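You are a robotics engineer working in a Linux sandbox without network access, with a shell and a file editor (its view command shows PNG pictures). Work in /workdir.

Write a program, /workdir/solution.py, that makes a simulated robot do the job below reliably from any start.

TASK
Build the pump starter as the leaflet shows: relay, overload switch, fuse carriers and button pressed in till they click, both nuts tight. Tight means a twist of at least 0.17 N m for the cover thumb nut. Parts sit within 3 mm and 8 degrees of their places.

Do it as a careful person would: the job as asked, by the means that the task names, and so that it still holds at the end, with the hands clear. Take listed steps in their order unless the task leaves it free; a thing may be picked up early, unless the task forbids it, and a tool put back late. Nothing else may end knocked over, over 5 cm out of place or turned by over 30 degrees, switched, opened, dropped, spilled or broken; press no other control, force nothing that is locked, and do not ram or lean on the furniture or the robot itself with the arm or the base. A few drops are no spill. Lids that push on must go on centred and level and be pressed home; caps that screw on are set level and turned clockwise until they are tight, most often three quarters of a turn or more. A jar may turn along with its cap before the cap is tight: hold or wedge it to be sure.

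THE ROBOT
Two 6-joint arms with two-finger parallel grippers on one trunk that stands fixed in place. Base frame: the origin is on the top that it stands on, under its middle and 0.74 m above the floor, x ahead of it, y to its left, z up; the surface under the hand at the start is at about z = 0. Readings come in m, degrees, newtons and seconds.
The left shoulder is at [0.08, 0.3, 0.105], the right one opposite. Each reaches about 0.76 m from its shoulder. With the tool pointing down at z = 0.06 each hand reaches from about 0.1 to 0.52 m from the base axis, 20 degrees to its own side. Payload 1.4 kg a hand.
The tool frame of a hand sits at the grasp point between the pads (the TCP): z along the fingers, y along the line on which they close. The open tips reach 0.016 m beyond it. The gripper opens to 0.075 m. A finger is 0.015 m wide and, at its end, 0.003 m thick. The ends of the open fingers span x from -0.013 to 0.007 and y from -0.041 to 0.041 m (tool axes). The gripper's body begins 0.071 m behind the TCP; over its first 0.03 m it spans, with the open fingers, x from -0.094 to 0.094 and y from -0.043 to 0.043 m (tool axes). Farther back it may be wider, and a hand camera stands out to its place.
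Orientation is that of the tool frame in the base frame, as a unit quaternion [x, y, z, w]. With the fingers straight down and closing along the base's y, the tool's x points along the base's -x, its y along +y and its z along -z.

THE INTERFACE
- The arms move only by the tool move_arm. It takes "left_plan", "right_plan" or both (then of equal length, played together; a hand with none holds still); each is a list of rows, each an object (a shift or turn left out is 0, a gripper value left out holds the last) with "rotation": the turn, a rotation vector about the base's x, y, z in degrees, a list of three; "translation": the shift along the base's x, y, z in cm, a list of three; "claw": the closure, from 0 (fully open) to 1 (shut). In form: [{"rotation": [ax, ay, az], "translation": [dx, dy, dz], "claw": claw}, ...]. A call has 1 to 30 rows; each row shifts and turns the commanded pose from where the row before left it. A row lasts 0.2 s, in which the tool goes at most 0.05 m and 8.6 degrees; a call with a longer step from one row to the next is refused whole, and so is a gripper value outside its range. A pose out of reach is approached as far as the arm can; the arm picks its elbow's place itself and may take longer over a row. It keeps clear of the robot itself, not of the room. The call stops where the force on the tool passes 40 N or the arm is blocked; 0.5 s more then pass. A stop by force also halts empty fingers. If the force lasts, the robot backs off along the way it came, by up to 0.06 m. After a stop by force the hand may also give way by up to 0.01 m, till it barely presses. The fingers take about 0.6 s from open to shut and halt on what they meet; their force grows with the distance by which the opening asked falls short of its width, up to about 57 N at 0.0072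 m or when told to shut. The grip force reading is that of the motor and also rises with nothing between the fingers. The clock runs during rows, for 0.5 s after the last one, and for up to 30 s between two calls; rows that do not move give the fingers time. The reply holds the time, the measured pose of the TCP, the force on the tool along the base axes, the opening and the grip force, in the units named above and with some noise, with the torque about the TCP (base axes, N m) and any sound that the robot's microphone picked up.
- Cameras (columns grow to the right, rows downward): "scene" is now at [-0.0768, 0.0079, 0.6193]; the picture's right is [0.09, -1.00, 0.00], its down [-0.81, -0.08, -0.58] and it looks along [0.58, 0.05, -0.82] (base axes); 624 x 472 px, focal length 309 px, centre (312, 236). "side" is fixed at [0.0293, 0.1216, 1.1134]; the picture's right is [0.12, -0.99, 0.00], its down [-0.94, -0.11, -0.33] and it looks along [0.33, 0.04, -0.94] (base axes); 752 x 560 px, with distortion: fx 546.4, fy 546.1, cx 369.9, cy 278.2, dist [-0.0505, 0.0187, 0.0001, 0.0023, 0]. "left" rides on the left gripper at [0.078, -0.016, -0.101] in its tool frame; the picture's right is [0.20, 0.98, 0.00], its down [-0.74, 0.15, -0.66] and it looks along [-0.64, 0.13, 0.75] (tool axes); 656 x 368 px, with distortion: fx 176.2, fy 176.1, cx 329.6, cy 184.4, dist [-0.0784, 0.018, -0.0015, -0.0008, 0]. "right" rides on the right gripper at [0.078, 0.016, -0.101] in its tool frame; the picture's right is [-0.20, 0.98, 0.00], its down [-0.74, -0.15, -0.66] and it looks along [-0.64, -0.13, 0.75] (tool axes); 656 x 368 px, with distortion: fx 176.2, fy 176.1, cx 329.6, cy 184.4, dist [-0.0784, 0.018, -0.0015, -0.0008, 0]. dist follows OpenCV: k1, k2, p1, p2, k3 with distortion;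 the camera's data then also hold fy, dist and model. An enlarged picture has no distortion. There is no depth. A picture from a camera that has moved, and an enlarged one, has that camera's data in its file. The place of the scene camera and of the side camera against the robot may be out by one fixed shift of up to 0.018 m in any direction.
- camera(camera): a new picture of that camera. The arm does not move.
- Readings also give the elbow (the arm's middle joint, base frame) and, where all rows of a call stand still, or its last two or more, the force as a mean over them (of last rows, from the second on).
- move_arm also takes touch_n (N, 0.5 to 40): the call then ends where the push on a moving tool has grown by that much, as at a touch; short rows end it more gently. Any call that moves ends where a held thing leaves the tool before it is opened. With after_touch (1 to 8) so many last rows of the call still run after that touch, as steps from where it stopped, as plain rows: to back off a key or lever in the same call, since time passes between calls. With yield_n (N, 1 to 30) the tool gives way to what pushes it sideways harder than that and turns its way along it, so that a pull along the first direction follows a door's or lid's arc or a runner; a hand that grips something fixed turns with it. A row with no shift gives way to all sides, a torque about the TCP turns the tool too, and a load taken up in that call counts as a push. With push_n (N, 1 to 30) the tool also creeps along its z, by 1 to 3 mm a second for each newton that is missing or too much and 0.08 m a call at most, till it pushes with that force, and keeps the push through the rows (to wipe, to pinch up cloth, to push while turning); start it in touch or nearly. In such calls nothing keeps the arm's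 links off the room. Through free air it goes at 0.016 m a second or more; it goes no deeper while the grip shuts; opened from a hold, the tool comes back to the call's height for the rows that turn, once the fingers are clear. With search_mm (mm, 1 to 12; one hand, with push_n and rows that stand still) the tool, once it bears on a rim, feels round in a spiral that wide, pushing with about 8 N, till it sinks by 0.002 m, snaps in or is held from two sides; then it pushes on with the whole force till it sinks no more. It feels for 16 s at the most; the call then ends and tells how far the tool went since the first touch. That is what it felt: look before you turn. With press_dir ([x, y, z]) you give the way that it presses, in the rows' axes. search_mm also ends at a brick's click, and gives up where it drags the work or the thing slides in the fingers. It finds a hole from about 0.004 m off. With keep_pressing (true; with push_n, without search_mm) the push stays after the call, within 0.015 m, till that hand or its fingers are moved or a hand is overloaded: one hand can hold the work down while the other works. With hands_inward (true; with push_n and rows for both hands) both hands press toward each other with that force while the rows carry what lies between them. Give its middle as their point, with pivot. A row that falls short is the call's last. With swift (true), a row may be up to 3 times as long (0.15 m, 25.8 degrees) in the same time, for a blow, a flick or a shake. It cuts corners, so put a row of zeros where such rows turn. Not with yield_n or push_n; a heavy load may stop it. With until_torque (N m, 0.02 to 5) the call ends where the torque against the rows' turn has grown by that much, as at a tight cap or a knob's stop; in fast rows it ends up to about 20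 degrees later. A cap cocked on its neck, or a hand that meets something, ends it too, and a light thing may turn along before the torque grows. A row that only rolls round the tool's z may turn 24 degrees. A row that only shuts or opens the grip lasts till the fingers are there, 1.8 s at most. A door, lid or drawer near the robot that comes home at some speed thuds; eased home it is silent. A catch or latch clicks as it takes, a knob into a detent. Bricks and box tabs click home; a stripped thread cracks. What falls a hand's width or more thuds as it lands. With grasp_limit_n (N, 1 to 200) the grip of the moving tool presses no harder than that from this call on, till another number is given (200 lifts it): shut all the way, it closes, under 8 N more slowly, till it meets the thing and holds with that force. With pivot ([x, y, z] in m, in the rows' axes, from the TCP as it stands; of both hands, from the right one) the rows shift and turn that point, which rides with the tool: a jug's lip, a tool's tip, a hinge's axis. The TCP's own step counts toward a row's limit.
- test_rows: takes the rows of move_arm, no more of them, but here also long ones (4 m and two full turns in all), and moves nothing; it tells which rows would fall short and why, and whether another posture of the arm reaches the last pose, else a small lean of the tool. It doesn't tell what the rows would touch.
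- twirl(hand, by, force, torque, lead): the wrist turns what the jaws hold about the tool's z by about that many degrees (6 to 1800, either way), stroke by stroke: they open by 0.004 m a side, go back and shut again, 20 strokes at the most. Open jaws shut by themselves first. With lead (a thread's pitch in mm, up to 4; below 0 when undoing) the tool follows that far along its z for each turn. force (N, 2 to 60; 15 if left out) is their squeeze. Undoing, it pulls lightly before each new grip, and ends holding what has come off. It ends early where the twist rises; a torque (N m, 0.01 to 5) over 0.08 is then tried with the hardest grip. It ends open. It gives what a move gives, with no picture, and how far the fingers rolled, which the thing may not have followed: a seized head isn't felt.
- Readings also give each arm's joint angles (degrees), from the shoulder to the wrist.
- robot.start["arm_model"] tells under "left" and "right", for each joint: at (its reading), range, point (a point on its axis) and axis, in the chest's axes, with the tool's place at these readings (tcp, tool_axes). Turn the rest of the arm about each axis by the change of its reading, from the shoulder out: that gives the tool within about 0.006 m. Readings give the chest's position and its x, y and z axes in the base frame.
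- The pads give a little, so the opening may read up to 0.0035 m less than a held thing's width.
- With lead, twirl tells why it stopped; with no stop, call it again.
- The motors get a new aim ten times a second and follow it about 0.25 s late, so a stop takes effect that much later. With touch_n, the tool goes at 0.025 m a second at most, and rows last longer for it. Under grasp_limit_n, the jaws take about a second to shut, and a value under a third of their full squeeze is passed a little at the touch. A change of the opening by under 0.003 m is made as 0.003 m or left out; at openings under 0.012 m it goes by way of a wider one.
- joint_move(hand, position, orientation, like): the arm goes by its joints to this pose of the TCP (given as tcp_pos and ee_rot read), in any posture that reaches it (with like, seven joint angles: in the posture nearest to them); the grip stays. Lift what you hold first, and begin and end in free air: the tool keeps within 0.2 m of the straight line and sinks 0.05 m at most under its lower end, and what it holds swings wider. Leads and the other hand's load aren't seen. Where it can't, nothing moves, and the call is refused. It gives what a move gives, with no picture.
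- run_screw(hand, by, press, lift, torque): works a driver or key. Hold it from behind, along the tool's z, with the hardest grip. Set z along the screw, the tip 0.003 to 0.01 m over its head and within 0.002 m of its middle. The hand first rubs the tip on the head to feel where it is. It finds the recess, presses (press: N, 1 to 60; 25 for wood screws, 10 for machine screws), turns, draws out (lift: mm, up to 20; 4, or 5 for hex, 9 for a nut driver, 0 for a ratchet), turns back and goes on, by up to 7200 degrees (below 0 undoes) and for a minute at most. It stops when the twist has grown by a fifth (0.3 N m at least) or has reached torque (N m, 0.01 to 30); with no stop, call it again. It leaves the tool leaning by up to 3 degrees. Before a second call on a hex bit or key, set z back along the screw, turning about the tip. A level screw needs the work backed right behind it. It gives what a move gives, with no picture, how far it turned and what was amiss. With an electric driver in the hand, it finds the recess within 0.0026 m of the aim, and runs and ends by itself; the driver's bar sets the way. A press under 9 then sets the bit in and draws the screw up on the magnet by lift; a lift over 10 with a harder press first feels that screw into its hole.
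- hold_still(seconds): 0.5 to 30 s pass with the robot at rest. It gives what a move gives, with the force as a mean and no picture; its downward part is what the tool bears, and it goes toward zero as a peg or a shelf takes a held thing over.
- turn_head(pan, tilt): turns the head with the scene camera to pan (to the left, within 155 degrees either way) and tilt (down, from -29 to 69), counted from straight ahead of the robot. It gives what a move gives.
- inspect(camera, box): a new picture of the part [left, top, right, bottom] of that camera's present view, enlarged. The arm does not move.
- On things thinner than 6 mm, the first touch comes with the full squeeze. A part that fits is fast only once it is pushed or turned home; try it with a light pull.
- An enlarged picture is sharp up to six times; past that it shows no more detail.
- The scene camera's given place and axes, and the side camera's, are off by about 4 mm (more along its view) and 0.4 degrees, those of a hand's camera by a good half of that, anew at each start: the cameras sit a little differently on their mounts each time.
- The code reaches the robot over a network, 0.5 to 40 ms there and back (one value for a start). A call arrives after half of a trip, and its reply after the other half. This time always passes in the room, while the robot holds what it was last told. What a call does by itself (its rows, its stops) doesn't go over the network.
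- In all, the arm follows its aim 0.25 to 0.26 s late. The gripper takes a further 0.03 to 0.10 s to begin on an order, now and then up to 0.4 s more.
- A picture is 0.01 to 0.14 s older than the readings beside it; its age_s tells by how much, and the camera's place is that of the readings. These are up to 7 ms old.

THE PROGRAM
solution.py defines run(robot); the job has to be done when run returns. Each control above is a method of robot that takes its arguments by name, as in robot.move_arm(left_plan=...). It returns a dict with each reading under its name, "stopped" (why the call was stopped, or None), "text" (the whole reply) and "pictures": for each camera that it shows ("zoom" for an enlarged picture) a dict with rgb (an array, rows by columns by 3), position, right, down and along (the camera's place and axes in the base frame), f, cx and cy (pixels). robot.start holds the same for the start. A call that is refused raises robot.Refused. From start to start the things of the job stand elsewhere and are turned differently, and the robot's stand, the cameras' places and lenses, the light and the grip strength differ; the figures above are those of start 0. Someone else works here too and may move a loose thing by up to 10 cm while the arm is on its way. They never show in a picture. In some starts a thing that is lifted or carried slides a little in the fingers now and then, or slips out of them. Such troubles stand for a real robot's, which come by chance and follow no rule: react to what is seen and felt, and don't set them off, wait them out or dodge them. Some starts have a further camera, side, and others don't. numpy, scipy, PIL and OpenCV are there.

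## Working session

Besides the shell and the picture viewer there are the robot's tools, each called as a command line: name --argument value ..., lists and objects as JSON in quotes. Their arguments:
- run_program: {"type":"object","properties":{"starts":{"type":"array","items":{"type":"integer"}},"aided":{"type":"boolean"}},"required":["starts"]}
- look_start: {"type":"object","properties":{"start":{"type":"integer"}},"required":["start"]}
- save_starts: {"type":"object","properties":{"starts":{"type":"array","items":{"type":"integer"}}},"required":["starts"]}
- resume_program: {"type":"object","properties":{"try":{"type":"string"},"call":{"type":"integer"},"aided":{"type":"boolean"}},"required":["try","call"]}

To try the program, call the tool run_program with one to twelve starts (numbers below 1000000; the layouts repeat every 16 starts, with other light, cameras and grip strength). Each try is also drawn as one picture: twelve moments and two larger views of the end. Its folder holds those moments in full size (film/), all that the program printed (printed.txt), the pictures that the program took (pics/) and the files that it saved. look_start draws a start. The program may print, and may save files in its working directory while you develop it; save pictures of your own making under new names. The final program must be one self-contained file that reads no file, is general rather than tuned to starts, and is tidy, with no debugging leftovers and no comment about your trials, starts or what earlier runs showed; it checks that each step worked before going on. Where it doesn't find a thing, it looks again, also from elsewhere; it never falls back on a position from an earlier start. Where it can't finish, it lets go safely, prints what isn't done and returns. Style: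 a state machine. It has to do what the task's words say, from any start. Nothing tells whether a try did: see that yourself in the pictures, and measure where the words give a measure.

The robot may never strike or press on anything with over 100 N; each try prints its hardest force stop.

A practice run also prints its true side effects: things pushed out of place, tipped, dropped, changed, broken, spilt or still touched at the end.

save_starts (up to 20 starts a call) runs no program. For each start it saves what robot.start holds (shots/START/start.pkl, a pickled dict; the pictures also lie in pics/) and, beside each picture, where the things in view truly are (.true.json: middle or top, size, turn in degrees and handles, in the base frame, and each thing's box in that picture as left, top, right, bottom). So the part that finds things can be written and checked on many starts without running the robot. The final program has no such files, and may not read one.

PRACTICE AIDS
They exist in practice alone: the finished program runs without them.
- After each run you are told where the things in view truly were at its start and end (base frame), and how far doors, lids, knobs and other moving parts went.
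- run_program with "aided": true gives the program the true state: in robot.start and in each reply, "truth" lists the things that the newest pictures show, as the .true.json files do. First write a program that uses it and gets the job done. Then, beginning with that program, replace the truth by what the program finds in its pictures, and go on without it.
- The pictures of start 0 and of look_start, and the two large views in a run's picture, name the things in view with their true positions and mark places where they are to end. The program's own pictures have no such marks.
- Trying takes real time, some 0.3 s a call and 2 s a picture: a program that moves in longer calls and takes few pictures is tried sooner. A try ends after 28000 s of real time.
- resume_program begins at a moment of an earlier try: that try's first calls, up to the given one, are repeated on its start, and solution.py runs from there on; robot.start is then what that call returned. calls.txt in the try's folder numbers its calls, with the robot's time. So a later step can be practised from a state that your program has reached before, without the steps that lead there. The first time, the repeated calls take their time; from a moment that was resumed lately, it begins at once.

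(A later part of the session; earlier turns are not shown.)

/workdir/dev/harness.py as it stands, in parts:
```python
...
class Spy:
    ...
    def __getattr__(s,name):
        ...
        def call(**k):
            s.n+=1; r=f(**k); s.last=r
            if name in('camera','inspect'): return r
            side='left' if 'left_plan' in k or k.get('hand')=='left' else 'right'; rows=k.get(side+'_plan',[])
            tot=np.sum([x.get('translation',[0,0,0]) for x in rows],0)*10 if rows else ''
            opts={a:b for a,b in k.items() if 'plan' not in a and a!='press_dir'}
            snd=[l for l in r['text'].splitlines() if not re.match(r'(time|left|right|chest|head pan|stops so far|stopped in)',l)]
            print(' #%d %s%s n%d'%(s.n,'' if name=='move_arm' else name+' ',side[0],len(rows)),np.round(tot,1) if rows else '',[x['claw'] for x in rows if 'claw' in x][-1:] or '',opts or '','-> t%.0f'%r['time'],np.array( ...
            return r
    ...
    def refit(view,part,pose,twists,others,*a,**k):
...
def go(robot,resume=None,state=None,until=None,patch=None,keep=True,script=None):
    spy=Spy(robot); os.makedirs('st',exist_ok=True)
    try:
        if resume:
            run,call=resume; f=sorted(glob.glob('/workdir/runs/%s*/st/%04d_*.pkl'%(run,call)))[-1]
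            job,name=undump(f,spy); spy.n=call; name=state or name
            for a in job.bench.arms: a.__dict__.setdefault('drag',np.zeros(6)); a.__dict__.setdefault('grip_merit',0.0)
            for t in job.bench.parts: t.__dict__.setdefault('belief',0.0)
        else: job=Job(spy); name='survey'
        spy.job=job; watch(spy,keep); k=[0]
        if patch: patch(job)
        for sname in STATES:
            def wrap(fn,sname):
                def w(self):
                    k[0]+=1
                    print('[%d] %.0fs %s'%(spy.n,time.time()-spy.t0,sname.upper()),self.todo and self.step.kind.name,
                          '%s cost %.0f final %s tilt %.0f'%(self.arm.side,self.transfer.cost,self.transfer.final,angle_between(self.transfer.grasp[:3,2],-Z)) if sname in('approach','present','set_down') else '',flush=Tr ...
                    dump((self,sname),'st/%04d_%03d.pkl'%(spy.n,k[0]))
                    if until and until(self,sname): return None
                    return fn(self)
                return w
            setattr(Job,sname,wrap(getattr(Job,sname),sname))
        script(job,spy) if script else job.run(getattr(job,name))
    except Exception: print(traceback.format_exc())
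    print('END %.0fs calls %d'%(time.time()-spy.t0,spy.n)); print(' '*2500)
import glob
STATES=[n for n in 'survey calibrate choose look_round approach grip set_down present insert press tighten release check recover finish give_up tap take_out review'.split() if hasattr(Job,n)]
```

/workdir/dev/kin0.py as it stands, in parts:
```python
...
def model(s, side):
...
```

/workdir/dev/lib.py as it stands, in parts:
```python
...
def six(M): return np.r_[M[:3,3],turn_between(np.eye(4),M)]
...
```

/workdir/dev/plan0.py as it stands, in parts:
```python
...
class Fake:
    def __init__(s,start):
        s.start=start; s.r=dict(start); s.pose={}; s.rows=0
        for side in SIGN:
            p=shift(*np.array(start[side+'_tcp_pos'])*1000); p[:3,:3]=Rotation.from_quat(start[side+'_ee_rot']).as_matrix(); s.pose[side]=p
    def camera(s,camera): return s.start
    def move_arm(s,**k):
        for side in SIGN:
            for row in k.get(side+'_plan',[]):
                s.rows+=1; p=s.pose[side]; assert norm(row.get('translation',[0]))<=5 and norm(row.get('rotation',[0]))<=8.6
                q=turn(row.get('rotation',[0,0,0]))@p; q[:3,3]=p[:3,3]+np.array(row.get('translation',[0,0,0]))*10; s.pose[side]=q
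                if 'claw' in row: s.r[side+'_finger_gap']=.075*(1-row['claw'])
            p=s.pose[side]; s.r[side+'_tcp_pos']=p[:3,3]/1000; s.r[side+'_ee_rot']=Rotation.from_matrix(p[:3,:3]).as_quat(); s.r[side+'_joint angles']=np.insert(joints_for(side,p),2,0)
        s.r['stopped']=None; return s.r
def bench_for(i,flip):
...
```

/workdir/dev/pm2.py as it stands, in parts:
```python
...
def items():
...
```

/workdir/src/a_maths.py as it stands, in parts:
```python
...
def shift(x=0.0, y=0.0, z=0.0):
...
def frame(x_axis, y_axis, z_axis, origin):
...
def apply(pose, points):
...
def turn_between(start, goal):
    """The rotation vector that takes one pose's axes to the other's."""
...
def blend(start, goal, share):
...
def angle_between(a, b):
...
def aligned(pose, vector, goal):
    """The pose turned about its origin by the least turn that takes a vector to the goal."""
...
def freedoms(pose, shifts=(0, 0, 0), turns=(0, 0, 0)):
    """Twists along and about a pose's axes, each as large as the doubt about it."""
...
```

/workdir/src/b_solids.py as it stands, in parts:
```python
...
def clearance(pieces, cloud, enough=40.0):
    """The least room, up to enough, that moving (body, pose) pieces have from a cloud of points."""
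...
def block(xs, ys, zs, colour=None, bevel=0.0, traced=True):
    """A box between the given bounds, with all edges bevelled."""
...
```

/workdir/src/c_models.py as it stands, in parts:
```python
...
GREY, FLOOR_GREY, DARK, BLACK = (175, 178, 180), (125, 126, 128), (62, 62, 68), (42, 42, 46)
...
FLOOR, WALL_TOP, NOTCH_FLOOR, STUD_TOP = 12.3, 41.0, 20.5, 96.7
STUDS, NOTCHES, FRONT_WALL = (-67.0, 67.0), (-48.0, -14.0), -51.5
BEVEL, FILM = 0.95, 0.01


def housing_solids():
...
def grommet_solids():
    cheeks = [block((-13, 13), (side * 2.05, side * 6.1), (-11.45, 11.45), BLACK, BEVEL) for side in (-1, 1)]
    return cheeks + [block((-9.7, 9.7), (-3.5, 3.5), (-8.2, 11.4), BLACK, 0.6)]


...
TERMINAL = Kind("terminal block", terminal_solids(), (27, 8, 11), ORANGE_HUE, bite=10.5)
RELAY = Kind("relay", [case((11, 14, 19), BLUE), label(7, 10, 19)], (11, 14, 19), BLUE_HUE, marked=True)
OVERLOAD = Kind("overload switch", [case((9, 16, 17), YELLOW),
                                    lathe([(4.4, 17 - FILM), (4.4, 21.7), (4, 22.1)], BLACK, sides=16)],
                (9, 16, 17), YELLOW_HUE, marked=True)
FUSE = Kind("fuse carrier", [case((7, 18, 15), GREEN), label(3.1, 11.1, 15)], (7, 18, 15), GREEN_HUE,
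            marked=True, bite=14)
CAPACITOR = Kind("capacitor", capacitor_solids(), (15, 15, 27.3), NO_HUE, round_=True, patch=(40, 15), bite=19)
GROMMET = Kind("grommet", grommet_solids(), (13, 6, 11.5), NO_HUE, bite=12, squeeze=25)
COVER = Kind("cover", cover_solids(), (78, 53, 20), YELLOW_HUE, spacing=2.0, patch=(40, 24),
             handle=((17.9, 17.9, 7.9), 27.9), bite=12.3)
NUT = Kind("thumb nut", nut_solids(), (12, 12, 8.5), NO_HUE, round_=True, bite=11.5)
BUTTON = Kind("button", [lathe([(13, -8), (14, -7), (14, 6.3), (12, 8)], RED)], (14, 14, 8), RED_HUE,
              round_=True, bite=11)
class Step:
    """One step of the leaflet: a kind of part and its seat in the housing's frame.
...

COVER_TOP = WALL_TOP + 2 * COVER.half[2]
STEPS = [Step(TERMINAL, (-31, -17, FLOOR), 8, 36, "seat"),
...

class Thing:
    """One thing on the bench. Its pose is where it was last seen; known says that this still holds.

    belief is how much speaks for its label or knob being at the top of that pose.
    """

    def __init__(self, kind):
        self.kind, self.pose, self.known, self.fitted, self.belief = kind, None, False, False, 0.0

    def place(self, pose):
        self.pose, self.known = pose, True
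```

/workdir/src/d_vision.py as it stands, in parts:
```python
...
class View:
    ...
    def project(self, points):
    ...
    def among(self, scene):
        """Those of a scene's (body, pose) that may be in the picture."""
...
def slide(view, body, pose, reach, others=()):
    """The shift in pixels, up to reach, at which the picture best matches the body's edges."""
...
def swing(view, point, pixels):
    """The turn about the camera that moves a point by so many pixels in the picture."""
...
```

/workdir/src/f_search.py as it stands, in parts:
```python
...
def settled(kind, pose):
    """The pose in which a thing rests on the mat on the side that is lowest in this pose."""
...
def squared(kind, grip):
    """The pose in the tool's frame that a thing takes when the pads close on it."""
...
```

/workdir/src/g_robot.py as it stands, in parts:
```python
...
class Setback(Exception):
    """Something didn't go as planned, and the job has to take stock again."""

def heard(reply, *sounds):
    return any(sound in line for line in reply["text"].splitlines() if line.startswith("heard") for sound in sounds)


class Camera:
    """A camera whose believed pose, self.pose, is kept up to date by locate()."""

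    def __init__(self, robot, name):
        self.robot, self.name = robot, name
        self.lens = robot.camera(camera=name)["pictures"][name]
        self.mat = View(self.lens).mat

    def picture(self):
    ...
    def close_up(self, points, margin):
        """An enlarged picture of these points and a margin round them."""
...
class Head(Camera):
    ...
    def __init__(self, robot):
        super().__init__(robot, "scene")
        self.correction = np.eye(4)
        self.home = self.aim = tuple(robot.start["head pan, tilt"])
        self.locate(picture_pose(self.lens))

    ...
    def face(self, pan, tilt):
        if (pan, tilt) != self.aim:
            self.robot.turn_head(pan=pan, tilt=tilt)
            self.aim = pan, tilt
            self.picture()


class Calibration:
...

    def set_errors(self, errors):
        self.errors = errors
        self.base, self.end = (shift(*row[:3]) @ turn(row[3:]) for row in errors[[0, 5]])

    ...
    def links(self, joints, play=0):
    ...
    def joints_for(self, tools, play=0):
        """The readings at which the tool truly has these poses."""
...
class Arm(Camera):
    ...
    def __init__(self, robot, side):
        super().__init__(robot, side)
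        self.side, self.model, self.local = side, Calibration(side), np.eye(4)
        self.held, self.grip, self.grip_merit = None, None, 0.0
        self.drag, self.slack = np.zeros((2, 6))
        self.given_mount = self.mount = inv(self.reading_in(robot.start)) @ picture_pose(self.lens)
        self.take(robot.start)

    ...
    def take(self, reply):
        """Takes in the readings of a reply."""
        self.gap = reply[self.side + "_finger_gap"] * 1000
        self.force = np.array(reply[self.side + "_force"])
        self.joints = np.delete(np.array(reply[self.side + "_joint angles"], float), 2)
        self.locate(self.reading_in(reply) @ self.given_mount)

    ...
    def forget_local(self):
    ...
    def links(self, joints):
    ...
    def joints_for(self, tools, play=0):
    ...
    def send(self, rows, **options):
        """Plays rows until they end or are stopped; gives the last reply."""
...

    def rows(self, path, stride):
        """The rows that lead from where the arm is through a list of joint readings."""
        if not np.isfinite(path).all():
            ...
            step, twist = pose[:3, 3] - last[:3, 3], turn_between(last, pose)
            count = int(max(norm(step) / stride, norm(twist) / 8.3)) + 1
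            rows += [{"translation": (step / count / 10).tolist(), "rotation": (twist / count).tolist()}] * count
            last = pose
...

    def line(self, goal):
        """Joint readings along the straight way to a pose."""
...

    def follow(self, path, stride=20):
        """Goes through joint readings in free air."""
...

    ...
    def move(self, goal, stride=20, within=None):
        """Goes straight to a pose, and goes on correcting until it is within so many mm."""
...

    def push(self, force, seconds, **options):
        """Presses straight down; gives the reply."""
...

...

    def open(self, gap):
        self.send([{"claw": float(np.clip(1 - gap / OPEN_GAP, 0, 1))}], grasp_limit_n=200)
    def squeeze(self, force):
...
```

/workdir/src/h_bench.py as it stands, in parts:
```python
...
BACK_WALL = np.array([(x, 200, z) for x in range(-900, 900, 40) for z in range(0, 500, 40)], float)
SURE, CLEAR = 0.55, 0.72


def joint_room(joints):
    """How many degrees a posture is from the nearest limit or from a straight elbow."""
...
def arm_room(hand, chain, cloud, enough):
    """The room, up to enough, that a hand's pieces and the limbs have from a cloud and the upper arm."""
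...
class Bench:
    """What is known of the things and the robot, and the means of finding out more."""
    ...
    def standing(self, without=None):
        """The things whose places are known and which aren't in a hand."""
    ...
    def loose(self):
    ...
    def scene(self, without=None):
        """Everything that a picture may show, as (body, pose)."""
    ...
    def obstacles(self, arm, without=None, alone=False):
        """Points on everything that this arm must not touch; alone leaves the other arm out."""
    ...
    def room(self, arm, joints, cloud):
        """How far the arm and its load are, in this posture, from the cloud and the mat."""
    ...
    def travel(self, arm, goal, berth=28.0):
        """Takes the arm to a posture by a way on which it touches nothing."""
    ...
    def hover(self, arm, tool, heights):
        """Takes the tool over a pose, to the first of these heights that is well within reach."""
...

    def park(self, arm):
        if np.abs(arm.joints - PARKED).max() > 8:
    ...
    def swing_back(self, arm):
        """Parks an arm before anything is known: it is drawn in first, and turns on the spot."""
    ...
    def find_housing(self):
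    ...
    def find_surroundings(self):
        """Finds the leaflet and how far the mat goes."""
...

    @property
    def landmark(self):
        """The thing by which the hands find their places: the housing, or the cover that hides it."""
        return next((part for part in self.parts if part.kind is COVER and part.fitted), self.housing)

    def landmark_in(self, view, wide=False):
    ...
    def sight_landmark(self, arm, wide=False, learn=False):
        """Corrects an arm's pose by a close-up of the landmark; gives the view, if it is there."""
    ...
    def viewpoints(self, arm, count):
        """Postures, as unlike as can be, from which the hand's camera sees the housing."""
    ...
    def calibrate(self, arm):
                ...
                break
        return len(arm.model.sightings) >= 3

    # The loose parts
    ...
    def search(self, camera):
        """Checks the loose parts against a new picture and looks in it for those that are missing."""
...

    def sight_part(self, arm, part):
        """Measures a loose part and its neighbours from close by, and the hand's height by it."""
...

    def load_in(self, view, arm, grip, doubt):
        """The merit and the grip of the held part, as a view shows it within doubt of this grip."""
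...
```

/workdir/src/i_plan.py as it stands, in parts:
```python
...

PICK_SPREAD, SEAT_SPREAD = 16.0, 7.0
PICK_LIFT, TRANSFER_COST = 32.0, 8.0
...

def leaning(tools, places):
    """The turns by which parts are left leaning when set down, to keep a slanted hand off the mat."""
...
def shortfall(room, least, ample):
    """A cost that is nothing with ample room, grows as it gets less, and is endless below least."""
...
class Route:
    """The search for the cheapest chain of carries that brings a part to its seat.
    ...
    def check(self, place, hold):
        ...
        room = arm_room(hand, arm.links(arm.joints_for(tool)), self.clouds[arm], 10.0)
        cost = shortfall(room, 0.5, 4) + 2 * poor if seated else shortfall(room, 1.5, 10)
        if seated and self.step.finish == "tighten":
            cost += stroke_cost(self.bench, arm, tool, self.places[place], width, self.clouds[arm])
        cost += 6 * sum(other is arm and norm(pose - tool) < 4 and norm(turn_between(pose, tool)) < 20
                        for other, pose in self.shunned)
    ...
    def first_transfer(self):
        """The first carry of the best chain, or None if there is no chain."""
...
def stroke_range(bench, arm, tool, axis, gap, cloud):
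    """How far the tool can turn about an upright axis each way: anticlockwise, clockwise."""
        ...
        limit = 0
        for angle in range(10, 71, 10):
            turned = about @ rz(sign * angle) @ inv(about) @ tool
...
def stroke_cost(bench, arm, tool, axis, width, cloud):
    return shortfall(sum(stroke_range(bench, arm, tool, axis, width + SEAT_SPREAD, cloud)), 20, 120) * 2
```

```bash
cd /workdir; cp -r src /tmp/src_v1; python - <<'E'
def sub(path,*pairs):
    s=open(path).read()
    for a,b in pairs:
        assert s.count(a)==1,(path,a,s.count(a))
        s=s.replace(a,b)
    open(path,'w').write(s)
def between(path,a,b,new):
    s=open(path).read(); i=s.index(a); j=s.index(b,i) if b else len(s)
    open(path,'w').write(s[:i]+new+s[j:])

# models
between('src/c_models.py','COVER_TOP =','class Thing','''COVER_TOP = 80.3
STEPS = [Step(TERMINAL, (-31, -17, FLOOR), 8.6, 36, "seat"),
         Step(RELAY, (2, 26, FLOOR), 9.4, 36, "click"),
         Step(OVERLOAD, (44, 27, FLOOR), 9.4, 36, "click"),
         Step(FUSE, (18, -23, FLOOR), 9.4, 36, "click"),
         Step(FUSE, (48, -23, FLOOR), 9.4, 36, "click"),
         Step(CAPACITOR, (-44, 25, FLOOR), 14.6, 36, "seat"),
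         *(Step(GROMMET, (notch, FRONT_WALL, WALL_TOP - 23), 19.7, 36, "seat") for notch in NOTCHES),
         Step(COVER, (0, 0, COVER_TOP - 40), 18.5, 66, "seat"),
         *(Step(NUT, (stud, 0, COVER_TOP - 0.5), 16.7, 28, "tighten") for stud in STUDS),
         Step(BUTTON, (0, 0, COVER_TOP + 15.8), 8.2, 25, "click")]


''')
sub('src/c_models.py',("return cheeks + [block((-9.7, 9.7), (-3.5, 3.5), (-8.2, 11.4), BLACK, 0.6)]","return cheeks + [block((-CORE[0], CORE[0]), (-3.5, 3.5), (CORE[2], 11.4), BLACK, 0.6)]"),
("BEVEL, FILM = 0.95, 0.01\n","BEVEL, FILM = 0.95, 0.01\nCORE = np.array([9.7, 0, -8.2])  # a lower corner of the piece of a grommet that fills the notch\n"))

# planner
between('src/i_plan.py','PICK_SPREAD, SEAT','def leaning','''PICK_SPREAD, SEAT_SPREAD, STROKE_SPREAD = 16.0, 5.0, 10.0
PICK_LIFT, TRANSFER_COST, SLANTED = 32.0, 8.0, 4.0


@functools.cache
def grasps(kind):
    """The tool's poses in a part's frame, the widths that they grip, and how poor each is.

    Slanted ones, across a corner, serve to tip a part from one side onto the next.
    """
    (half, height), found = kind.handle, []
    tumbles = len(kind.rests) > 1
    sides = [(rz(azimuth), azimuth % 180 == 0) for azimuth in range(0, 360, 15 if half[0] == half[1] else 90)]
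    if kind in (RELAY, FUSE):
        sides += [(rx(90), True), (rx(-90), True)]
    for side, square in sides:
        depth, width, top = half if half[0] == half[1] else np.abs(side[:3, :3].T) @ half
        wobble = 0.8 * side[0, 0] ** 2 if kind is COVER else max(0, width - depth) / 10
        for base in (0, 90, 180, 270) if tumbles and (square or not kind.round) else (0,):
            start = shift(z=height) @ side @ ry(base)
            extent = depth if base % 180 else top
            bite = min(kind.bite if width < 17 or kind is not FUSE else 10.5, 2 * extent - 3.5) / 2
            for tilt in (0, -12, 12, -24, 24, -32):
                hand = ry(tilt) @ DOWN @ shift(2, 0, bite - TIP)
                lowest = apply(hand, [(-5.8, 0, TIP), (5.7, 0, TIP)])[:, 2].min()
                found.append((start @ shift(z=extent - 2 * bite - lowest) @ hand, 2 * width, (tilt / 22) ** 2 + wobble))
            short = 0.8 * max(0, 10.5 - min(depth, top))
            for tilt in (37, 42, 46) if tumbles and (square or not kind.round) else ():
                found.append((start @ ry(tilt) @ shift(z=short) @ DOWN @ shift(z=-TIP), 2 * width, SLANTED))
    return tuple(map(np.array, zip(*found)))


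''')
sub('src/i_plan.py',("""        cost = shortfall(room, 0.5, 4) + 2 * poor if seated else shortfall(room, 1.5, 10)
""","""        cost = shortfall(room, 0.5, 4) + 2 * poor if seated else shortfall(room, 1.5, 10)
        if seated and angle_between(grasp[:3, 2], -Z) > 35:
            cost = np.inf
"""),("width + SEAT_SPREAD, cloud)), 20, 120) * 2","width + STROKE_SPREAD, cloud)), 40, 140) * 2"),
("for angle in range(10, 71, 10):","for angle in range(10, 91, 10):"))

# arm
between('src/g_robot.py','def heard(','class Camera','')
sub('src/g_robot.py',("""        self.held, self.grip, self.grip_merit = None, None, 0.0
""","""        self.held, self.grip, self.grip_merit = None, None, 0.0
        self.aimed, self.clicked = None, False
"""),("""        self.force = np.array(reply[self.side + "_force"])
""","""        sounds = "".join(line for line in reply["text"].splitlines() if line.startswith("heard"))
        self.clicked |= "snap" in sounds or "click" in sounds
"""),("def rows(self, path, stride):","def rows(self, path, stride, swing=8.3):"),("norm(twist) / 8.3)) + 1","norm(twist) / swing)) + 1"))
between('src/g_robot.py','    def line(','    def follow','''    def line(self, *goals):
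        """Joint readings along the straight ways through these poses."""
        tools = [self.tool]
        for start, goal in zip([self.tool, *goals], goals):
            count = int(max(norm(goal[:3, 3] - start[:3, 3]) / 20, norm(turn_between(start, goal)) / 7)) + 1
            tools += [blend(start, goal, (k + 1) / count) for k in range(count)]
        tools, self.aimed = np.array(tools[1:]), goals[-1]
        return self.joints_for(tools, np.clip((self.joints_for(tools) - self.slack) / self.PLAY, -1, 1))

''')
between('src/g_robot.py','    def push(','    def open(','''    def ease_off(self, rise):
        """Takes back what the last move fell short of its goal, and goes up."""
        self.move(shift(*(self.tool - self.aimed)[:3, 3]) @ shift(z=rise) @ self.tool, 5)

    def press(self, force):
        """Goes straight down until the push has grown by this force."""
        self.send([{"translation": [0, 0, -0.3]}] * 30, touch_n=force)
        self.aimed = self.tool

    def settle(self):
        """Lets the arm sink until its load stands."""
        self.send([{}] * 5, push_n=2, press_dir=[0, 0, -1])

''')

between('src/h_bench.py','    def load_in(',None,'''    def load_in(self, view, arm, grip, doubt, pivot):
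        """The merit and the grip of the held part in a view; it may have slid by doubt and turned by pivot."""
        kind = arm.held.kind
        pose = arm.tool @ squared(kind, grip)
        pads = frame(*arm.tool[:3, :3].T, apply(pose, Z * kind.handle[1]))
        twists = freedoms(pads, (doubt, 0.4, doubt), (0.4, pivot, 0.4))
        twists += freedoms(pose, turns=(0, 0, doubt)) if kind is COVER else []
        merit, pose = refit(view, arm.held, pose, twists, view.among(self.scene(arm.held)), doubt)
        return merit, inv(arm.tool) @ pose

    def sight_load(self, arm):
        """Measures how the part sits in the fingers; tells whether it can be made out there.

        A fit that has it turned must be clearly the better one. Where it hasn't moved in the
        picture, the clearest measurement so far stays.
        """
        kind = arm.held.kind
        view = arm.close_up(apply(arm.tool @ arm.grip, kind.body.points), 9)
        merit, grip = self.load_in(view, arm, arm.grip, 3, 1.0 if kind.round else 4.0)
        bar = merit + 0.03
        for pitch in (0, 10, -10, 22, -22):
            if merit < CLEAR or pitch == 0 and kind.round:
                pose = arm.tool @ ry(pitch) @ arm.grip
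                reach = int(12 * view.focal[0] / view.depth(pose[:3, 3]))
                pixels = slide(view, kind.outline, pose, reach, view.among(self.scene(arm.held)))[0]
                other = self.load_in(view, arm, inv(arm.tool) @ swing(view, pose[:3, 3], pixels) @ pose, 4, 8)
                if other[0] > max(bar + abs(pitch) / 500, merit):
                    merit, grip = other
        before, after = (view.project(apply(arm.tool @ pose, kind.body.points)) for pose in (arm.grip, grip))
        moved = norm(after - before, axis=1).max() * view.depth(arm.tool[:3, 3]) / view.focal[0]
        if merit > SURE and (moved > 0.6 or merit > arm.grip_merit):
            arm.grip, arm.grip_merit = grip, merit
        return merit > SURE

    def sight_fitted(self, camera, part, doubt):
        """The merit and the pose of a part that is meant to be upright where it was left."""
        view = camera.close_up(apply(part.pose, part.kind.body.points), 12)
        twists = freedoms(part.pose, doubt, (0.3, 0.3, 0) if part.kind is NUT else (1.5, 1.5, 1))
        return refit(view, part, part.pose, twists, view.among(self.scene(part)))
''')
E
cat > src/j_job.py <<'E'
# --------------------------------------------------------------------------------------------
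# The job
# --------------------------------------------------------------------------------------------

HOVER = (55, 45, PICK_LIFT)
ASIDE = ((0, 0), (0, 0), (1.5, 0), (-1.5, 0), (0, 1.4), (0, -1.4), (0, 0), (2.7, 0), (-2.7, 0), (0, 2.5), (0, -2.5))
HEAD_AIMS = ((0, 0), (35, 0), (-35, 0), (0, -18), (0, 12))
MOST_STATES, MOST_SETBACKS, MOST_STROKES = 150, 10, 70
NUT_PITCH, NUT_START, NUT_TORQUE = 1.0, 6.0, 0.3


class Job:
    """The state machine. Each state is a method that gives the next state, or None at the end."""

    def __init__(self, robot):
        self.robot = robot
        self.bench = Bench(robot, [step.kind for step in STEPS])
        self.todo = list(STEPS)
        self.part = self.transfer = self.arm = None
        self.begin_step()

    def begin_step(self):
        self.shunned = []
        self.states = self.setbacks = self.tries = 0

    @property
    def step(self):
        return self.todo[0]

    def run(self, state):
        while state:
            self.states += 1
            if self.states > MOST_STATES or self.setbacks > MOST_SETBACKS:
                state = self.give_up
            try:
                state = state()
            except (Setback, self.robot.Refused, ValueError) as trouble:
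                print(f"Setback: {trouble}")
                self.setbacks += 1
                state = self.recover if state != self.give_up else None

    # Getting ready

    def survey(self):
        """Gets the arms out of the way and finds the housing and the parts."""
        bench = self.bench
        for arm in bench.arms:
            bench.swing_back(arm)
        for aim in HEAD_AIMS:
            bench.head.face(*aim)
            if bench.find_housing():
                bench.find_surroundings()
                bench.search(bench.head)
                return self.calibrate
        raise Setback("the housing is not in sight")

    def calibrate(self):
        for arm in self.bench.arms:
            if not arm.model.ready and not self.bench.calibrate(arm):
                raise Setback(f"the {arm.side} hand's camera doesn't find the housing")
        return self.choose

    # Fetching a part

    def candidates(self):
        return [part for part in self.bench.loose() if part.kind is self.step.kind and part.known]

    def choose(self):
        """Decides on the next carry."""
        if not self.todo:
            return self.finish
        bench, step = self.bench, self.step
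        carrier = next((arm for arm in bench.arms if arm.held), None)
        parts = [carrier.held] if carrier else self.candidates()
        if not parts:
            return self.look_round
        for arm in bench.arms:
            if arm is not carrier:
                arm.forget_local()
        options = [(Route(bench, step, part, carrier, self.shunned).first_transfer(), part) for part in parts]
        options = [option for option in options if option[0]]
        if not options:
            for part in parts:
                part.known = carrier is not None
            raise Setback(f"there is no way to bring the {step.kind.name} to its place")
        self.transfer, self.part = min(options, key=lambda option: option[0].cost)
        self.arm = self.transfer.arm
        if not carrier:
            return self.approach
        return self.present if self.transfer.final else self.set_down

    def look_round(self):
        """Looks for a missing part with the head, and then with the hands' cameras."""
        bench = self.bench
        for arm in bench.arms:
            bench.park(arm)
        for aim in HEAD_AIMS:
            bench.head.face(*aim)
            bench.search(bench.head)
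            if self.candidates():
                return self.choose
        for arm in bench.arms:
            for joints in bench.viewpoints(arm, 5):
                bench.travel(arm, joints, berth=45)
                bench.search(arm)
                if self.candidates():
                    return self.choose
        raise Setback(f"no {self.step.kind.name} is in sight")

    def approach(self):
        """Goes over the part and measures it from there."""
        bench, arm, part, transfer = self.bench, self.arm, self.part, self.transfer
        arm.open(transfer.width + PICK_SPREAD)
        expected = part.pose
        bench.hover(arm, expected @ transfer.grasp, HOVER)
        bench.search(arm)
        if part.known and not bench.sight_part(arm, part):
            self.shun(part.pose)
            part.known = False
            bench.search(arm)
            return self.choose
        tool = part.pose @ transfer.grasp
        joints = arm.joints_for(tool)
        if (not part.known or norm(part.pose[:3, 3] - expected[:3, 3]) > 15 or joint_room(joints) < 2
                or norm(turn_between(expected, part.pose)) > 25
                or arm_room(arm.hand(tool, arm.gap), arm.links(joints), bench.obstacles(arm, part), 2.0) < 1):
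            return self.choose
        return self.grip

    def shun(self, pose):
        """Makes the present hold at this pose of the part less welcome from now on."""
        self.shunned.append((self.arm, pose @ self.transfer.grasp))

    def take_hold(self):
        """Shuts the fingers on the part and makes sure by their gap that they have it."""
        arm, part = self.arm, self.part
        arm.squeeze(part.kind.squeeze)
        if not -5 < arm.gap - self.transfer.width < 2:
            self.shun(part.pose)
            raise Setback(f"the fingers missed the {part.kind.name}")
        arm.held, arm.grip, arm.grip_merit = part, squared(part.kind, inv(arm.tool) @ part.pose), 0.0

    def grip(self):
        """Takes the part up and measures how it sits in the fingers."""
        bench, arm, part = self.bench, self.arm, self.part
        tool = part.pose @ self.transfer.grasp
        arm.move(shift(z=PICK_LIFT - 8) @ tool)
        arm.move(tool, 10, within=1.5)
        self.take_hold()
        arm.move(shift(z=PICK_LIFT) @ arm.tool, 10)
        if bench.sight_load(arm):
            return self.choose
        print(f"The {part.kind.name} can't be made out in the fingers, and is put back.")
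        self.shun(part.pose)
        return self.leave(tool)

    def set_down(self):
        """Leaves the part on the mat, to take it up again another way."""
        bench, arm, target = self.bench, self.arm, self.transfer.target
        arm.forget_local()
        bench.hover(arm, leaning(target @ inv(arm.grip), target) @ target @ inv(arm.grip), HOVER)
        bench.search(arm)
        if self.has_shifted() or bench.is_taken(target, self.part):
            return self.choose
        return self.leave(leaning(target @ inv(arm.grip), target) @ target @ inv(arm.grip))

    def leave(self, tool):
        """Lowers the tool to a pose in which its load stands on the mat, and lets go of that."""
        bench, arm, part = self.bench, self.arm, self.part
        arm.move(shift(z=4) @ tool, 15)
        arm.settle()
        arm.open(arm.gap + PICK_SPREAD)
        arm.held = None
        part.place(settled(part.kind, arm.tool @ arm.grip))
        arm.move(shift(z=PICK_LIFT) @ arm.tool, 15)
        if not bench.sight_part(arm, part):
            part.known = False
            bench.search(arm)
        return self.choose

    def has_shifted(self):
        """Measures the load anew; tells whether it sits otherwise than this carry was planned for."""
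        self.bench.sight_load(self.arm)
        change = self.transfer.grasp @ self.arm.grip
        return norm(change[:3, 3]) > 3 or norm(turn_between(np.eye(4), change)) > 6

    # Putting a part in

    def tool_for(self, pose, height=0.0):
        """The tool's pose that has the held part so high above a pose."""
        return shift(z=height) @ pose @ inv(self.arm.grip)

    def height(self):
        """How far the held part is above its seat."""
        return (self.arm.tool @ self.arm.grip)[2, 3] - self.transfer.target[2, 3]

    def present(self):
        """Brings the part to just above its seat."""
        bench, arm, step, target = self.bench, self.arm, self.step, self.transfer.target
        arm.forget_local()
        bench.hover(arm, self.tool_for(target), (step.lift + 25, step.lift + 12, step.lift))
        bench.sight_landmark(arm, learn=True)
        if self.has_shifted():
            return self.choose
        arm.move(self.tool_for(target, step.lift), within=1.5)
        arm.move(self.tool_for(target, step.entry + (9 if step.kind is GROMMET else 5)), 8)
        return self.aim

    def aim(self):
        """Measures the seat and the load from close by. Each new try aims a little to another side."""
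        arm = self.arm
        self.bench.sight_landmark(arm)
        if self.has_shifted():
            return self.withdraw
        along, across = ASIDE[self.tries % len(ASIDE)]
        closing = arm.tool[:3, 1] * (1, 1, 0)
        self.goal = shift(*(along * np.cross(closing, Z) + across * closing)) @ self.transfer.target
        self.tries += 1
        arm.clicked = False
        return self.hook if self.step.kind is GROMMET else self.insert

    def line_up(self, pose):
        """Brings the held part to a pose in free air, until its foot is closely over the spot."""
        arm, (x, _, z) = self.arm, self.step.kind.half
        foot = [(0, 0, -z)] if self.step.kind.round else [(-x, 0, -z), (x, 0, -z)]
        for count in range(7):
            miss = apply(arm.tool @ arm.grip, foot) - apply(pose, foot)
            if norm(miss[:, :2], axis=1).max() < 0.5 + 0.08 * count and np.abs(miss[:, 2]).max() < 1.6:
                break
            arm.move(blend(arm.tool, self.tool_for(pose), 0.85), 1.5)

    def insert(self):
        """Lowers the part gently, and tells by its height whether it has gone in."""
        arm, entry = self.arm, self.step.entry
        self.line_up(shift(z=entry + 2.5) @ self.goal)
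        arm.move(self.tool_for(self.goal, entry - 7.5), 1.2)
        if entry - 4 < self.height() < entry - 1.2:
            aimed = shift(z=-8) @ arm.aimed
            arm.move(shift(z=-8) @ arm.tool, 1.2)
            arm.aimed = aimed
        if self.height() > entry - 4:
            return self.retry
        return self.thread if self.step.finish == "tighten" else self.press

    def hook(self):
        """Starts a grommet by one corner, which slides to the notch's side before it is set upright."""
        arm, entry, side = self.arm, self.step.entry, (-1) ** self.tries
        corner = shift(*CORE * (side, 1, 1))

        def leaning_by(angle, onward, depth):
            return self.goal @ shift(side * onward, 0, entry - depth) @ corner @ ry(side * angle) @ inv(corner)

        self.line_up(leaning_by(14, -2.8, -6.5))
        arm.move(self.tool_for(leaning_by(14, -2.8, 2.8)), 1.2)
        if (arm.tool - arm.aimed)[2, 3] > 2.5:
            return self.retry
        way = (14, 4.5, 2.8), (7, 4.5, 3.5), (0, 4, 6), (0, 0, 11)
        arm.follow(arm.line(*(self.tool_for(leaning_by(*place)) for place in way)), 1.2)
        return self.press if self.height() < entry - 5 else self.retry

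    def retry(self):
        """Lifts the part off its seat for another try."""
        step = self.step
        self.arm.ease_off(step.entry + (9 if step.kind is GROMMET else 5) - self.height())
        if self.tries % len(ASIDE) == 0:
            self.shun(self.transfer.target)
            raise Setback(f"the {step.kind.name} doesn't go into its seat")
        return self.aim

    def withdraw(self):
        self.arm.move(shift(z=self.step.lift - self.height()) @ self.arm.tool, 8)
        return self.choose

    def press(self):
        """Pushes the part home, harder each time, until it clicks or is down."""
        arm, clicks = self.arm, self.step.finish == "click"
        for force in (16, 24, 31) if clicks else (8, 15):
            if not arm.clicked:
                arm.press(force)
            if arm.clicked if clicks else self.height() < 2:
                return self.release
        if clicks and self.height() < 2:
            before = self.height()
            arm.move(shift(z=10) @ arm.tool, 2)
            fast = self.height() < before + 2
            arm.ease_off(0)
            if fast:
                return self.release
        return self.retry

    def release(self):
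        arm, part = self.arm, self.part
        arm.open(self.transfer.width + SEAT_SPREAD)
        arm.held, part.fitted = None, True
        part.place(self.transfer.target)
        return self.check

    def check(self):
        """Lifts the hand and looks whether the part sits; if it stands high, it is taken again."""
        bench, arm, part = self.bench, self.arm, self.part
        arm.move(shift(z=24) @ arm.tool, 10)
        part.fitted = part.kind is not COVER
        bench.sight_landmark(arm)
        part.fitted = True
        merit, pose = bench.sight_fitted(arm, part, (0.6, 0.6, 3))
        if merit > SURE and (pose[2, 3] - part.pose[2, 3] > 2.5 or angle_between(pose[:3, 2], Z) > 6):
            print(f"The {part.kind.name} isn't down in its seat, and is taken again.")
            part.place(pose)
            arm.move(pose @ self.transfer.grasp, 6, within=1.5)
            part.fitted = False
            self.take_hold()
            return self.press
        print(f"The {part.kind.name} is in place.")
        self.todo.pop(0)
        self.begin_step()
        return self.choose

    # Screwing a nut down

    def thread(self):
        """Lets the nut drop level onto the start of the thread."""
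        arm, part = self.arm, self.part
        arm.move(shift(z=NUT_START - self.height()) @ arm.tool, 2)
        self.upright = aligned(arm.tool @ arm.grip, (arm.tool @ arm.grip)[:3, 2], Z)
        self.upright[2, 3] = self.transfer.target[2, 3] + NUT_START
        arm.open(self.transfer.width + STROKE_SPREAD)
        arm.held, part.fitted = None, True
        part.place(self.upright)
        self.strokes = self.stops = 0
        return self.tighten

    def arc(self, end, sink=0.0):
        """Joint readings that turn the hand about the nut to this angle from where it set it on."""
        arm, grasp = self.arm, self.transfer.grasp
        start = turn_between(self.part.pose @ grasp, arm.tool)[2]
        angles = np.linspace(start, end, int(abs(end - start) / 8) + 2)[1:]
        return arm.line(*(self.part.pose @ shift(z=-sink) @ rz(angle) @ grasp for angle in angles))

    def tighten(self):
        """One stroke. The nut is tight when the torque has ended three running and it is down on the cover."""
        bench, arm, part, transfer = self.bench, self.arm, self.part, self.transfer
        back, onward = stroke_range(bench, arm, part.pose @ transfer.grasp, part.pose, arm.gap, bench.obstacles(arm, part))
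        arm.follow(self.arc(back))
        if self.strokes % 3 == 0 or self.stops:
            bench.sight_landmark(arm)
            merit, pose = bench.sight_fitted(arm, part, (2, 2, 2))
            if merit > SURE:
                part.place(shift(*(pose - part.pose)[:3, 3]) @ part.pose)
        height = part.pose[2, 3] - transfer.target[2, 3]
        if self.stops >= 2 and height < 2.5:
            return self.check
        if self.strokes >= MOST_STROKES or self.stops > 5:
            return self.give_up
        arm.move(part.pose @ rz(back) @ transfer.grasp, within=1.5)
        arm.squeeze(part.kind.squeeze)
        rows = arm.rows(self.arc(-onward, 4.0 if self.strokes < 2 else 0.0), 20, 4.1 if height < 1 or self.stops else 8.3)
        stopped = arm.send(rows, until_torque=NUT_TORQUE)["stopped"]
        turned = back - turn_between(part.pose @ transfer.grasp, arm.tool)[2]
        part.place(shift(z=-NUT_PITCH * turned / 360) @ part.pose)
        self.strokes, self.stops = self.strokes + 1, self.stops + 1 if stopped else 0
        self.states -= 1
        arm.open(transfer.width + STROKE_SPREAD)
        return self.tighten

    # Setbacks, and the end

    def recover(self):
        """Takes stock after a setback: lifts the hand clear and checks what it holds."""
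        bench, arm = self.bench, self.arm
        if not bench.housing.known:
            return self.survey
        if arm is None:
            return self.calibrate
        if arm.held and arm.gap < self.transfer.width - 6:
            print(f"The {arm.held.kind.name} has slipped out of the fingers.")
            arm.held.known, arm.held = False, None
        if not arm.held:
            arm.open(max(arm.gap, self.transfer.width) + SEAT_SPREAD)
        bench.rise(arm)
        if self.part.fitted and self.step.finish == "tighten" and self.part.kind is NUT:
            return self.give_up
        bench.search(arm)
        return self.choose

    def give_up(self):
        print("Not done: " + ", ".join(step.kind.name for step in self.todo) + ".")
        self.states = self.setbacks = 0
        return self.finish

    def finish(self):
        for arm in self.bench.arms:
            self.bench.park(arm)


def run(robot):
    job = Job(robot)
    job.run(job.survey)
E
python - <<'E'
def sub(path,*pairs):
    s=open(path).read()
    for a,b in pairs:
        assert s.count(a)==1,(path,a,s.count(a))
        s=s.replace(a,b)
    open(path,'w').write(s)
sub('src/g_robot.py',('''        self.home = self.aim = tuple(robot.start["head pan, tilt"])
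''','''        self.home, self.aim = tuple(robot.start["head pan, tilt"]), (0, 0)
'''),('''        if (pan, tilt) != self.aim:
            self.robot.turn_head(pan=pan, tilt=tilt)
''','''        """Turns the head this far from where it looked at the start."""
        if (pan, tilt) != self.aim:
            self.robot.turn_head(pan=self.home[0] + pan, tilt=min(self.home[1] + tilt, 68))
'''),('''    def set_errors(self, errors):''','''    @property
    def ready(self):
        return len(self.sightings) >= 3

    def set_errors(self, errors):'''))
sub('src/h_bench.py',("        return len(arm.model.sightings) >= 3\n","        return arm.model.ready\n"),
('''    def park(self, arm):''','''    def rise(self, arm):
        """Lifts the hand straight up, as far as it can, if it is close to anything."""
        for height in HOVER if self.room(arm, arm.joints, self.obstacles(arm)) < 20 else ():
            if joint_room(arm.joints_for(shift(z=height) @ arm.tool)) > 1:
                return arm.move(shift(z=height) @ arm.tool, 10)

    def park(self, arm):'''),
("SURE, CLEAR = 0.55, 0.72\n","SURE, CLEAR = 0.55, 0.72\nHOVER = (55, 45, 32)\n"),
('''    def sight_part(self, arm, part):''','''    def is_taken(self, pose, part):
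        """Whether another thing stands where this part would in this pose."""
        clouds = [apply(thing.pose, thing.kind.cloud) for thing in self.standing(part)]
        return clearance([(part.kind.body, pose)], np.vstack(clouds)) < 8

    def sight_part(self, arm, part):'''))
sub('src/j_job.py',("HOVER = (55, 45, PICK_LIFT)\n",""))
sub('dev/harness.py',("'survey calibrate choose look_round approach grip set_down present insert press tighten release check recover finish give_up tap take_out review'","'survey calibrate choose look_round approach grip set_down present aim hook insert retry withdraw press thread tighten release check recover finish give_up tap take_out review'"),
("a.__dict__.setdefault('grip_merit',0.0)","a.__dict__.setdefault('grip_merit',0.0); a.__dict__.setdefault('clicked',False)"),
("            for t in job.bench.parts:","            for k_ in ('states','tries'): job.__dict__.setdefault(k_,0)\n            for t in job.bench.parts:"),
("if sname in('approach','present','set_down') else '',flush=True)","if sname in('approach','present','set_down') else six(inv(self.transfer.target)@self.arm.tool@self.arm.grip) if sname in('aim','retry','press','thread','release') else six(inv(self.transfer.target)@self.part.pose)[:3] if sname=='tighten' else '',flush=True)"),
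("opts={a:b for a,b in k.items()","opts={a:b for a,b in k.items()"))
E
cd dev; export OMP_NUM_THREADS=1 OPENBLAS_NUM_THREADS=1; sed -i "s/s.r\['stopped'\]=None/s.r['stopped']=None; s.r['text']=''/; s/s.start=start; s.r=dict(start)/start.setdefault('text',''); s.start=start; s.r=dict(start)/" plan0.py; (python plan0.py 0,1,2,3,4,5,6,7 01 > /tmp/p1.txt 2>&1 &  python plan0.py 8,9,10,11,12,13,14,15 01 > /tmp/p2.txt 2>&1; wait); cat /tmp/p1.txt /tmp/p2.txt
```

```text
Still running in the background as job /tmp/bash_jobs.1000/d857adfacd38 (pid 5332).
```

```bash
cat /tmp/p1.txt /tmp/p2.txt; top -bn1 | head -12
```

```text
0 0 term:l8/0 rela:l20l/0 over:l34ll/0 fuse:l20l/0 fuse:l38lr/0 capa:l8/12 grom:l9/12 grom:l9/12 cove:l9/12 thum:l8/12 thum:l10/0 butt:l13/24 71s travel 27s rows 877
0 1 term:l8/0 rela:l29ll/0 over:l20l/0 fuse:l34ll/0 fuse:l38lr/0 capa:l8/12 grom:l9/12 grom:l9/12 cove:l9/12 thum:l8/12 thum:l10/0 butt:l13/24 79s travel 28s rows 921
1 0 term:l8/0 rela:l25(NOWAY)l/0 over:l35ll/0 fuse:l20l/0 fuse:l28l/32 capa:l8/0 grom:l8/0 grom:l8/0 cove:l9/12 thum:l8/0 thum:r10/12 butt:l9/12 68s travel 11s rows 792
1 1 term:l8/0 rela:l30ll/0 over:l35ll/0 fuse:l35ll/0 fuse:l41lr/11 capa:l8/0 grom:l8/0 grom:l8/0 cove:l9/12 thum:l8/0 thum:r10/12 butt:l9/12 88s travel 16s rows 1015
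2 0 term:r12/24 rela:r31rr/12 over:l25r/0 fuse:l21r/0 fuse:FAIL capa:l11/24 grom:r8/0 grom:l10/12 cove:r10/12 thum:r8/12 thum:r8/12 butt:r9/12 63s travel 11s rows 1084
2 1 term:r12/24 rela:r32rr/12 over:r21r/0 fuse:l37rr/0 fuse:FAIL capa:l11/24 grom:r8/0 grom:l10/12 cove:r10/12 thum:r8/12 thum:r8/12 butt:r9/12 76s travel 12s rows 957
3 0 term:l11/12 rela:r34lr/12 over:l36lr/0 fuse:r20r/0 fuse:l24r/0 capa:l11/24 grom:r8/0 grom:l9/12 cove:r9/12 thum:r8/12 thum:r8/12 butt:r9/12 72s travel 15s rows 1335
3 1 term:l11/12 rela:r34lr/12 over:l36lr/0 fuse:r24r/0 fuse:r28r/0 capa:l11/24 grom:r8/0 grom:l9/12 cove:r9/12 thum:r8/12 thum:r8/12 butt:r9/12 79s travel 26s rows 1305
4 0 term:l9/0 rela:l30ll/12 over:l35rr/0 fuse:l20r/0 fuse:r28r/0 capa:r8/0 grom:r8/0 grom:r8/12 cove:r10/12 thum:r8/12 thum:r8/12 butt:r9/12 80s travel 23s rows 870
4 1 term:l9/0 rela:l25(NOWAY)r/0 over:l21r/0 fuse:l22r/0 fuse:l38lr/0 capa:r8/0 grom:r8/0 grom:r8/12 cove:r10/12 thum:r8/12 thum:r8/12 butt:r9/12 66s travel 15s rows 1018
5 0 term:l8/0 rela:l20l/0 over:l35ll/0 fuse:l20l/0 fuse:l27l/11 capa:l8/12 grom:l8/0 grom:l8/0 cove:r20l/12 thum:l8/12 thum:r20/32 butt:l9/12 90s travel 18s rows 978
5 1 term:l8/0 rela:l24l/0 over:l35rl/0 fuse:l22l/0 fuse:l39ll/11 capa:l8/12 grom:l8/0 grom:l8/0 cove:r20l/12 thum:l8/12 thum:r20/32 butt:l9/12 69s travel 12s rows 1126
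6 0 term:l8/0 rela:l24l/0 over:l23l/0 fuse:l26l/0 fuse:l37lr/11 capa:l8/0 grom:l8/0 grom:r17/32 cove:l9/12 thum:l8/0 thum:l8/0 butt:l11/24 32s travel 12s rows 998
6 1 term:l8/0 rela:l30ll/0 over:l20l/0 fuse:l34ll/0 fuse:l39lr/11 capa:l8/0 grom:l8/0 grom:r17/32 cove:l9/12 thum:l8/0 thum:l8/0 butt:l11/24 32s travel 10s rows 1032
8 0 term:l16/12 rela:l30lr/0 over:l35rr/0 fuse:l21r/0 fuse:r40lr/0 capa:r8/0 grom:l8/12 grom:l9/12 cove:r9/12 thum:r10/12 thum:r11/24 butt:r9/12 82s travel 15s rows 1201
8 1 term:l16/12 rela:l20r/0 over:l21r/0 fuse:l25r/0 fuse:l39lr/0 capa:r8/0 grom:l8/12 grom:l9/12 cove:r9/12 thum:r10/12 thum:r11/24 butt:r9/12 70s travel 12s rows 1148
9 0 term:l8/0 rela:l30lr/12 over:r36lr/12 fuse:l21l/12 fuse:l24r/0 capa:l8/12 grom:l8/0 grom:l8/12 cove:r11/24 thum:l11/24 thum:r8/12 butt:r11/11 92s travel 23s rows 1256
9 1 term:l8/0 rela:r21r/12 over:r22r/12 fuse:l21l/12 fuse:l39lr/0 capa:l8/12 grom:l8/0 grom:l8/12 cove:r11/24 thum:l11/24 thum:r8/12 butt:r11/11 86s travel 21s rows 1101
10 0 term:l19l/12 rela:r31rr/0 over:r36lr/0 fuse:l20r/0 fuse:l38lr/0 capa:r11/11 grom:r8/0 grom:l8/12 cove:r9/12 thum:r8/12 thum:r8/12 butt:r9/12 81s travel 16s rows 1241
10 1 term:l19l/12 rela:r31rr/0 over:r36lr/0 fuse:l20r/0 fuse:l24r/0 capa:r11/11 grom:r8/0 grom:l8/12 cove:r9/12 thum:r8/12 thum:r8/12 butt:r9/12 76s travel 16s rows 1214
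11 0 term:r9/0 rela:r29rr/0 over:l25r/0 fuse:r20r/0 fuse:l25r/0 capa:r8/12 grom:r8/0 grom:r8/0 cove:r9/12 thum:r8/12 thum:r9/12 butt:r9/12 55s travel 15s rows 913
11 1 term:r9/0 rela:r20r/0 over:r35rr/0 fuse:r24r/0 fuse:l39lr/0 capa:r8/12 grom:r8/0 grom:r8/0 cove:r9/12 thum:r8/12 thum:r9/12 butt:r9/12 62s travel 21s rows 909
12 0 term:r9/0 rela:l20r/0 over:l23r/0 fuse:r20r/0 fuse:l23r/0 capa:r8/0 grom:r8/12 grom:r14/32 cove:r9/12 thum:r8/12 thum:r11/0 butt:r9/12 63s travel 14s rows 937
12 1 term:r9/0 rela:r29rr/0 over:l20r/0 fuse:r20r/0 fuse:l38rr/0 capa:r8/0 grom:r8/12 grom:r14/32 cove:r9/12 thum:r8/12 thum:r11/0 butt:r9/12 74s travel 14s rows 913
13 0 term:l12/12 rela:l31lr/0 over:l21r/0 fuse:r21r/0 fuse:r29r/0 capa:r11/11 grom:l8/12 grom:l10/12 cove:r9/12 thum:r8/12 thum:r8/12 butt:r10/11 68s travel 14s rows 979
13 1 term:l12/12 rela:l21r/0 over:r28r/0 fuse:l20r/0 fuse:l24r/0 capa:r11/11 grom:l8/12 grom:l10/12 cove:r9/12 thum:r8/12 thum:r8/12 butt:r10/11 43s travel 12s rows 1023
14 0 term:l8/0 rela:l27l/0 over:l37ll/12 fuse:l20l/0 fuse:l39lr/0 capa:l8/0 grom:l8/0 grom:l8/0 cove:r11/24 thum:l8/12 thum:r8/12 butt:l9/12 61s travel 19s rows 1055
14 1 term:l8/0 rela:r31rl/0 over:l37ll/12 fuse:r20l/0 fuse:l39lr/0 capa:l8/0 grom:l8/0 grom:l8/0 cove:r11/24 thum:l8/12 thum:r8/12 butt:l9/12 53s travel 15s rows 1405
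15 0 term:l11/12 rela:r33rr/0 over:r21r/0 fuse:l20r/0 fuse:l24r/0 capa:r8/12 grom:r8/0 grom:r10/12 cove:r9/12 thum:r8/12 thum:r8/12 butt:r9/12 31s travel 6s rows 893
top - 02:16:00 up  3:50,  0 users,  load average: 2.28, 2.07, 1.42
Tasks: 85 total, 3 running, 82 sleep, 0 d-sleep, 0 stopped, 0 zombie
%Cpu(s): 95.2 us,  4.8 sy,  0.0 ni,  0.0 id,  0.0 wa,  0.0 hi,  0.0 si,  0.0 st 
MiB Mem :   3984.7 total,   3232.2 free,    664.1 used,    312.2 buff/cache     
MiB Swap:      0.0 total,      0.0 free,      0.0 used.   3320.6 avail Mem 

  PID USER      PR  NI    VIRT    RES    SHR S  %CPU  %MEM     TIME+ COMMAND
 5340 agent     20   0  588584 202408  56668 R  97.2   5.0  16:13.00 python3.13
 5341 agent     20   0  617136 225156  56596 R  92.4   5.5  16:13.26 python3.13
    1 root      10 -10   66724  13984   9996 S   0.0   0.3   0:53.11 process_a+
    2 root      20   0       0      0      0 S   0.0   0.0   0:00.02 kthreadd
    3 root      20   0       0      0      0 S   0.0   0.0   0:00.00 pool_work+
```

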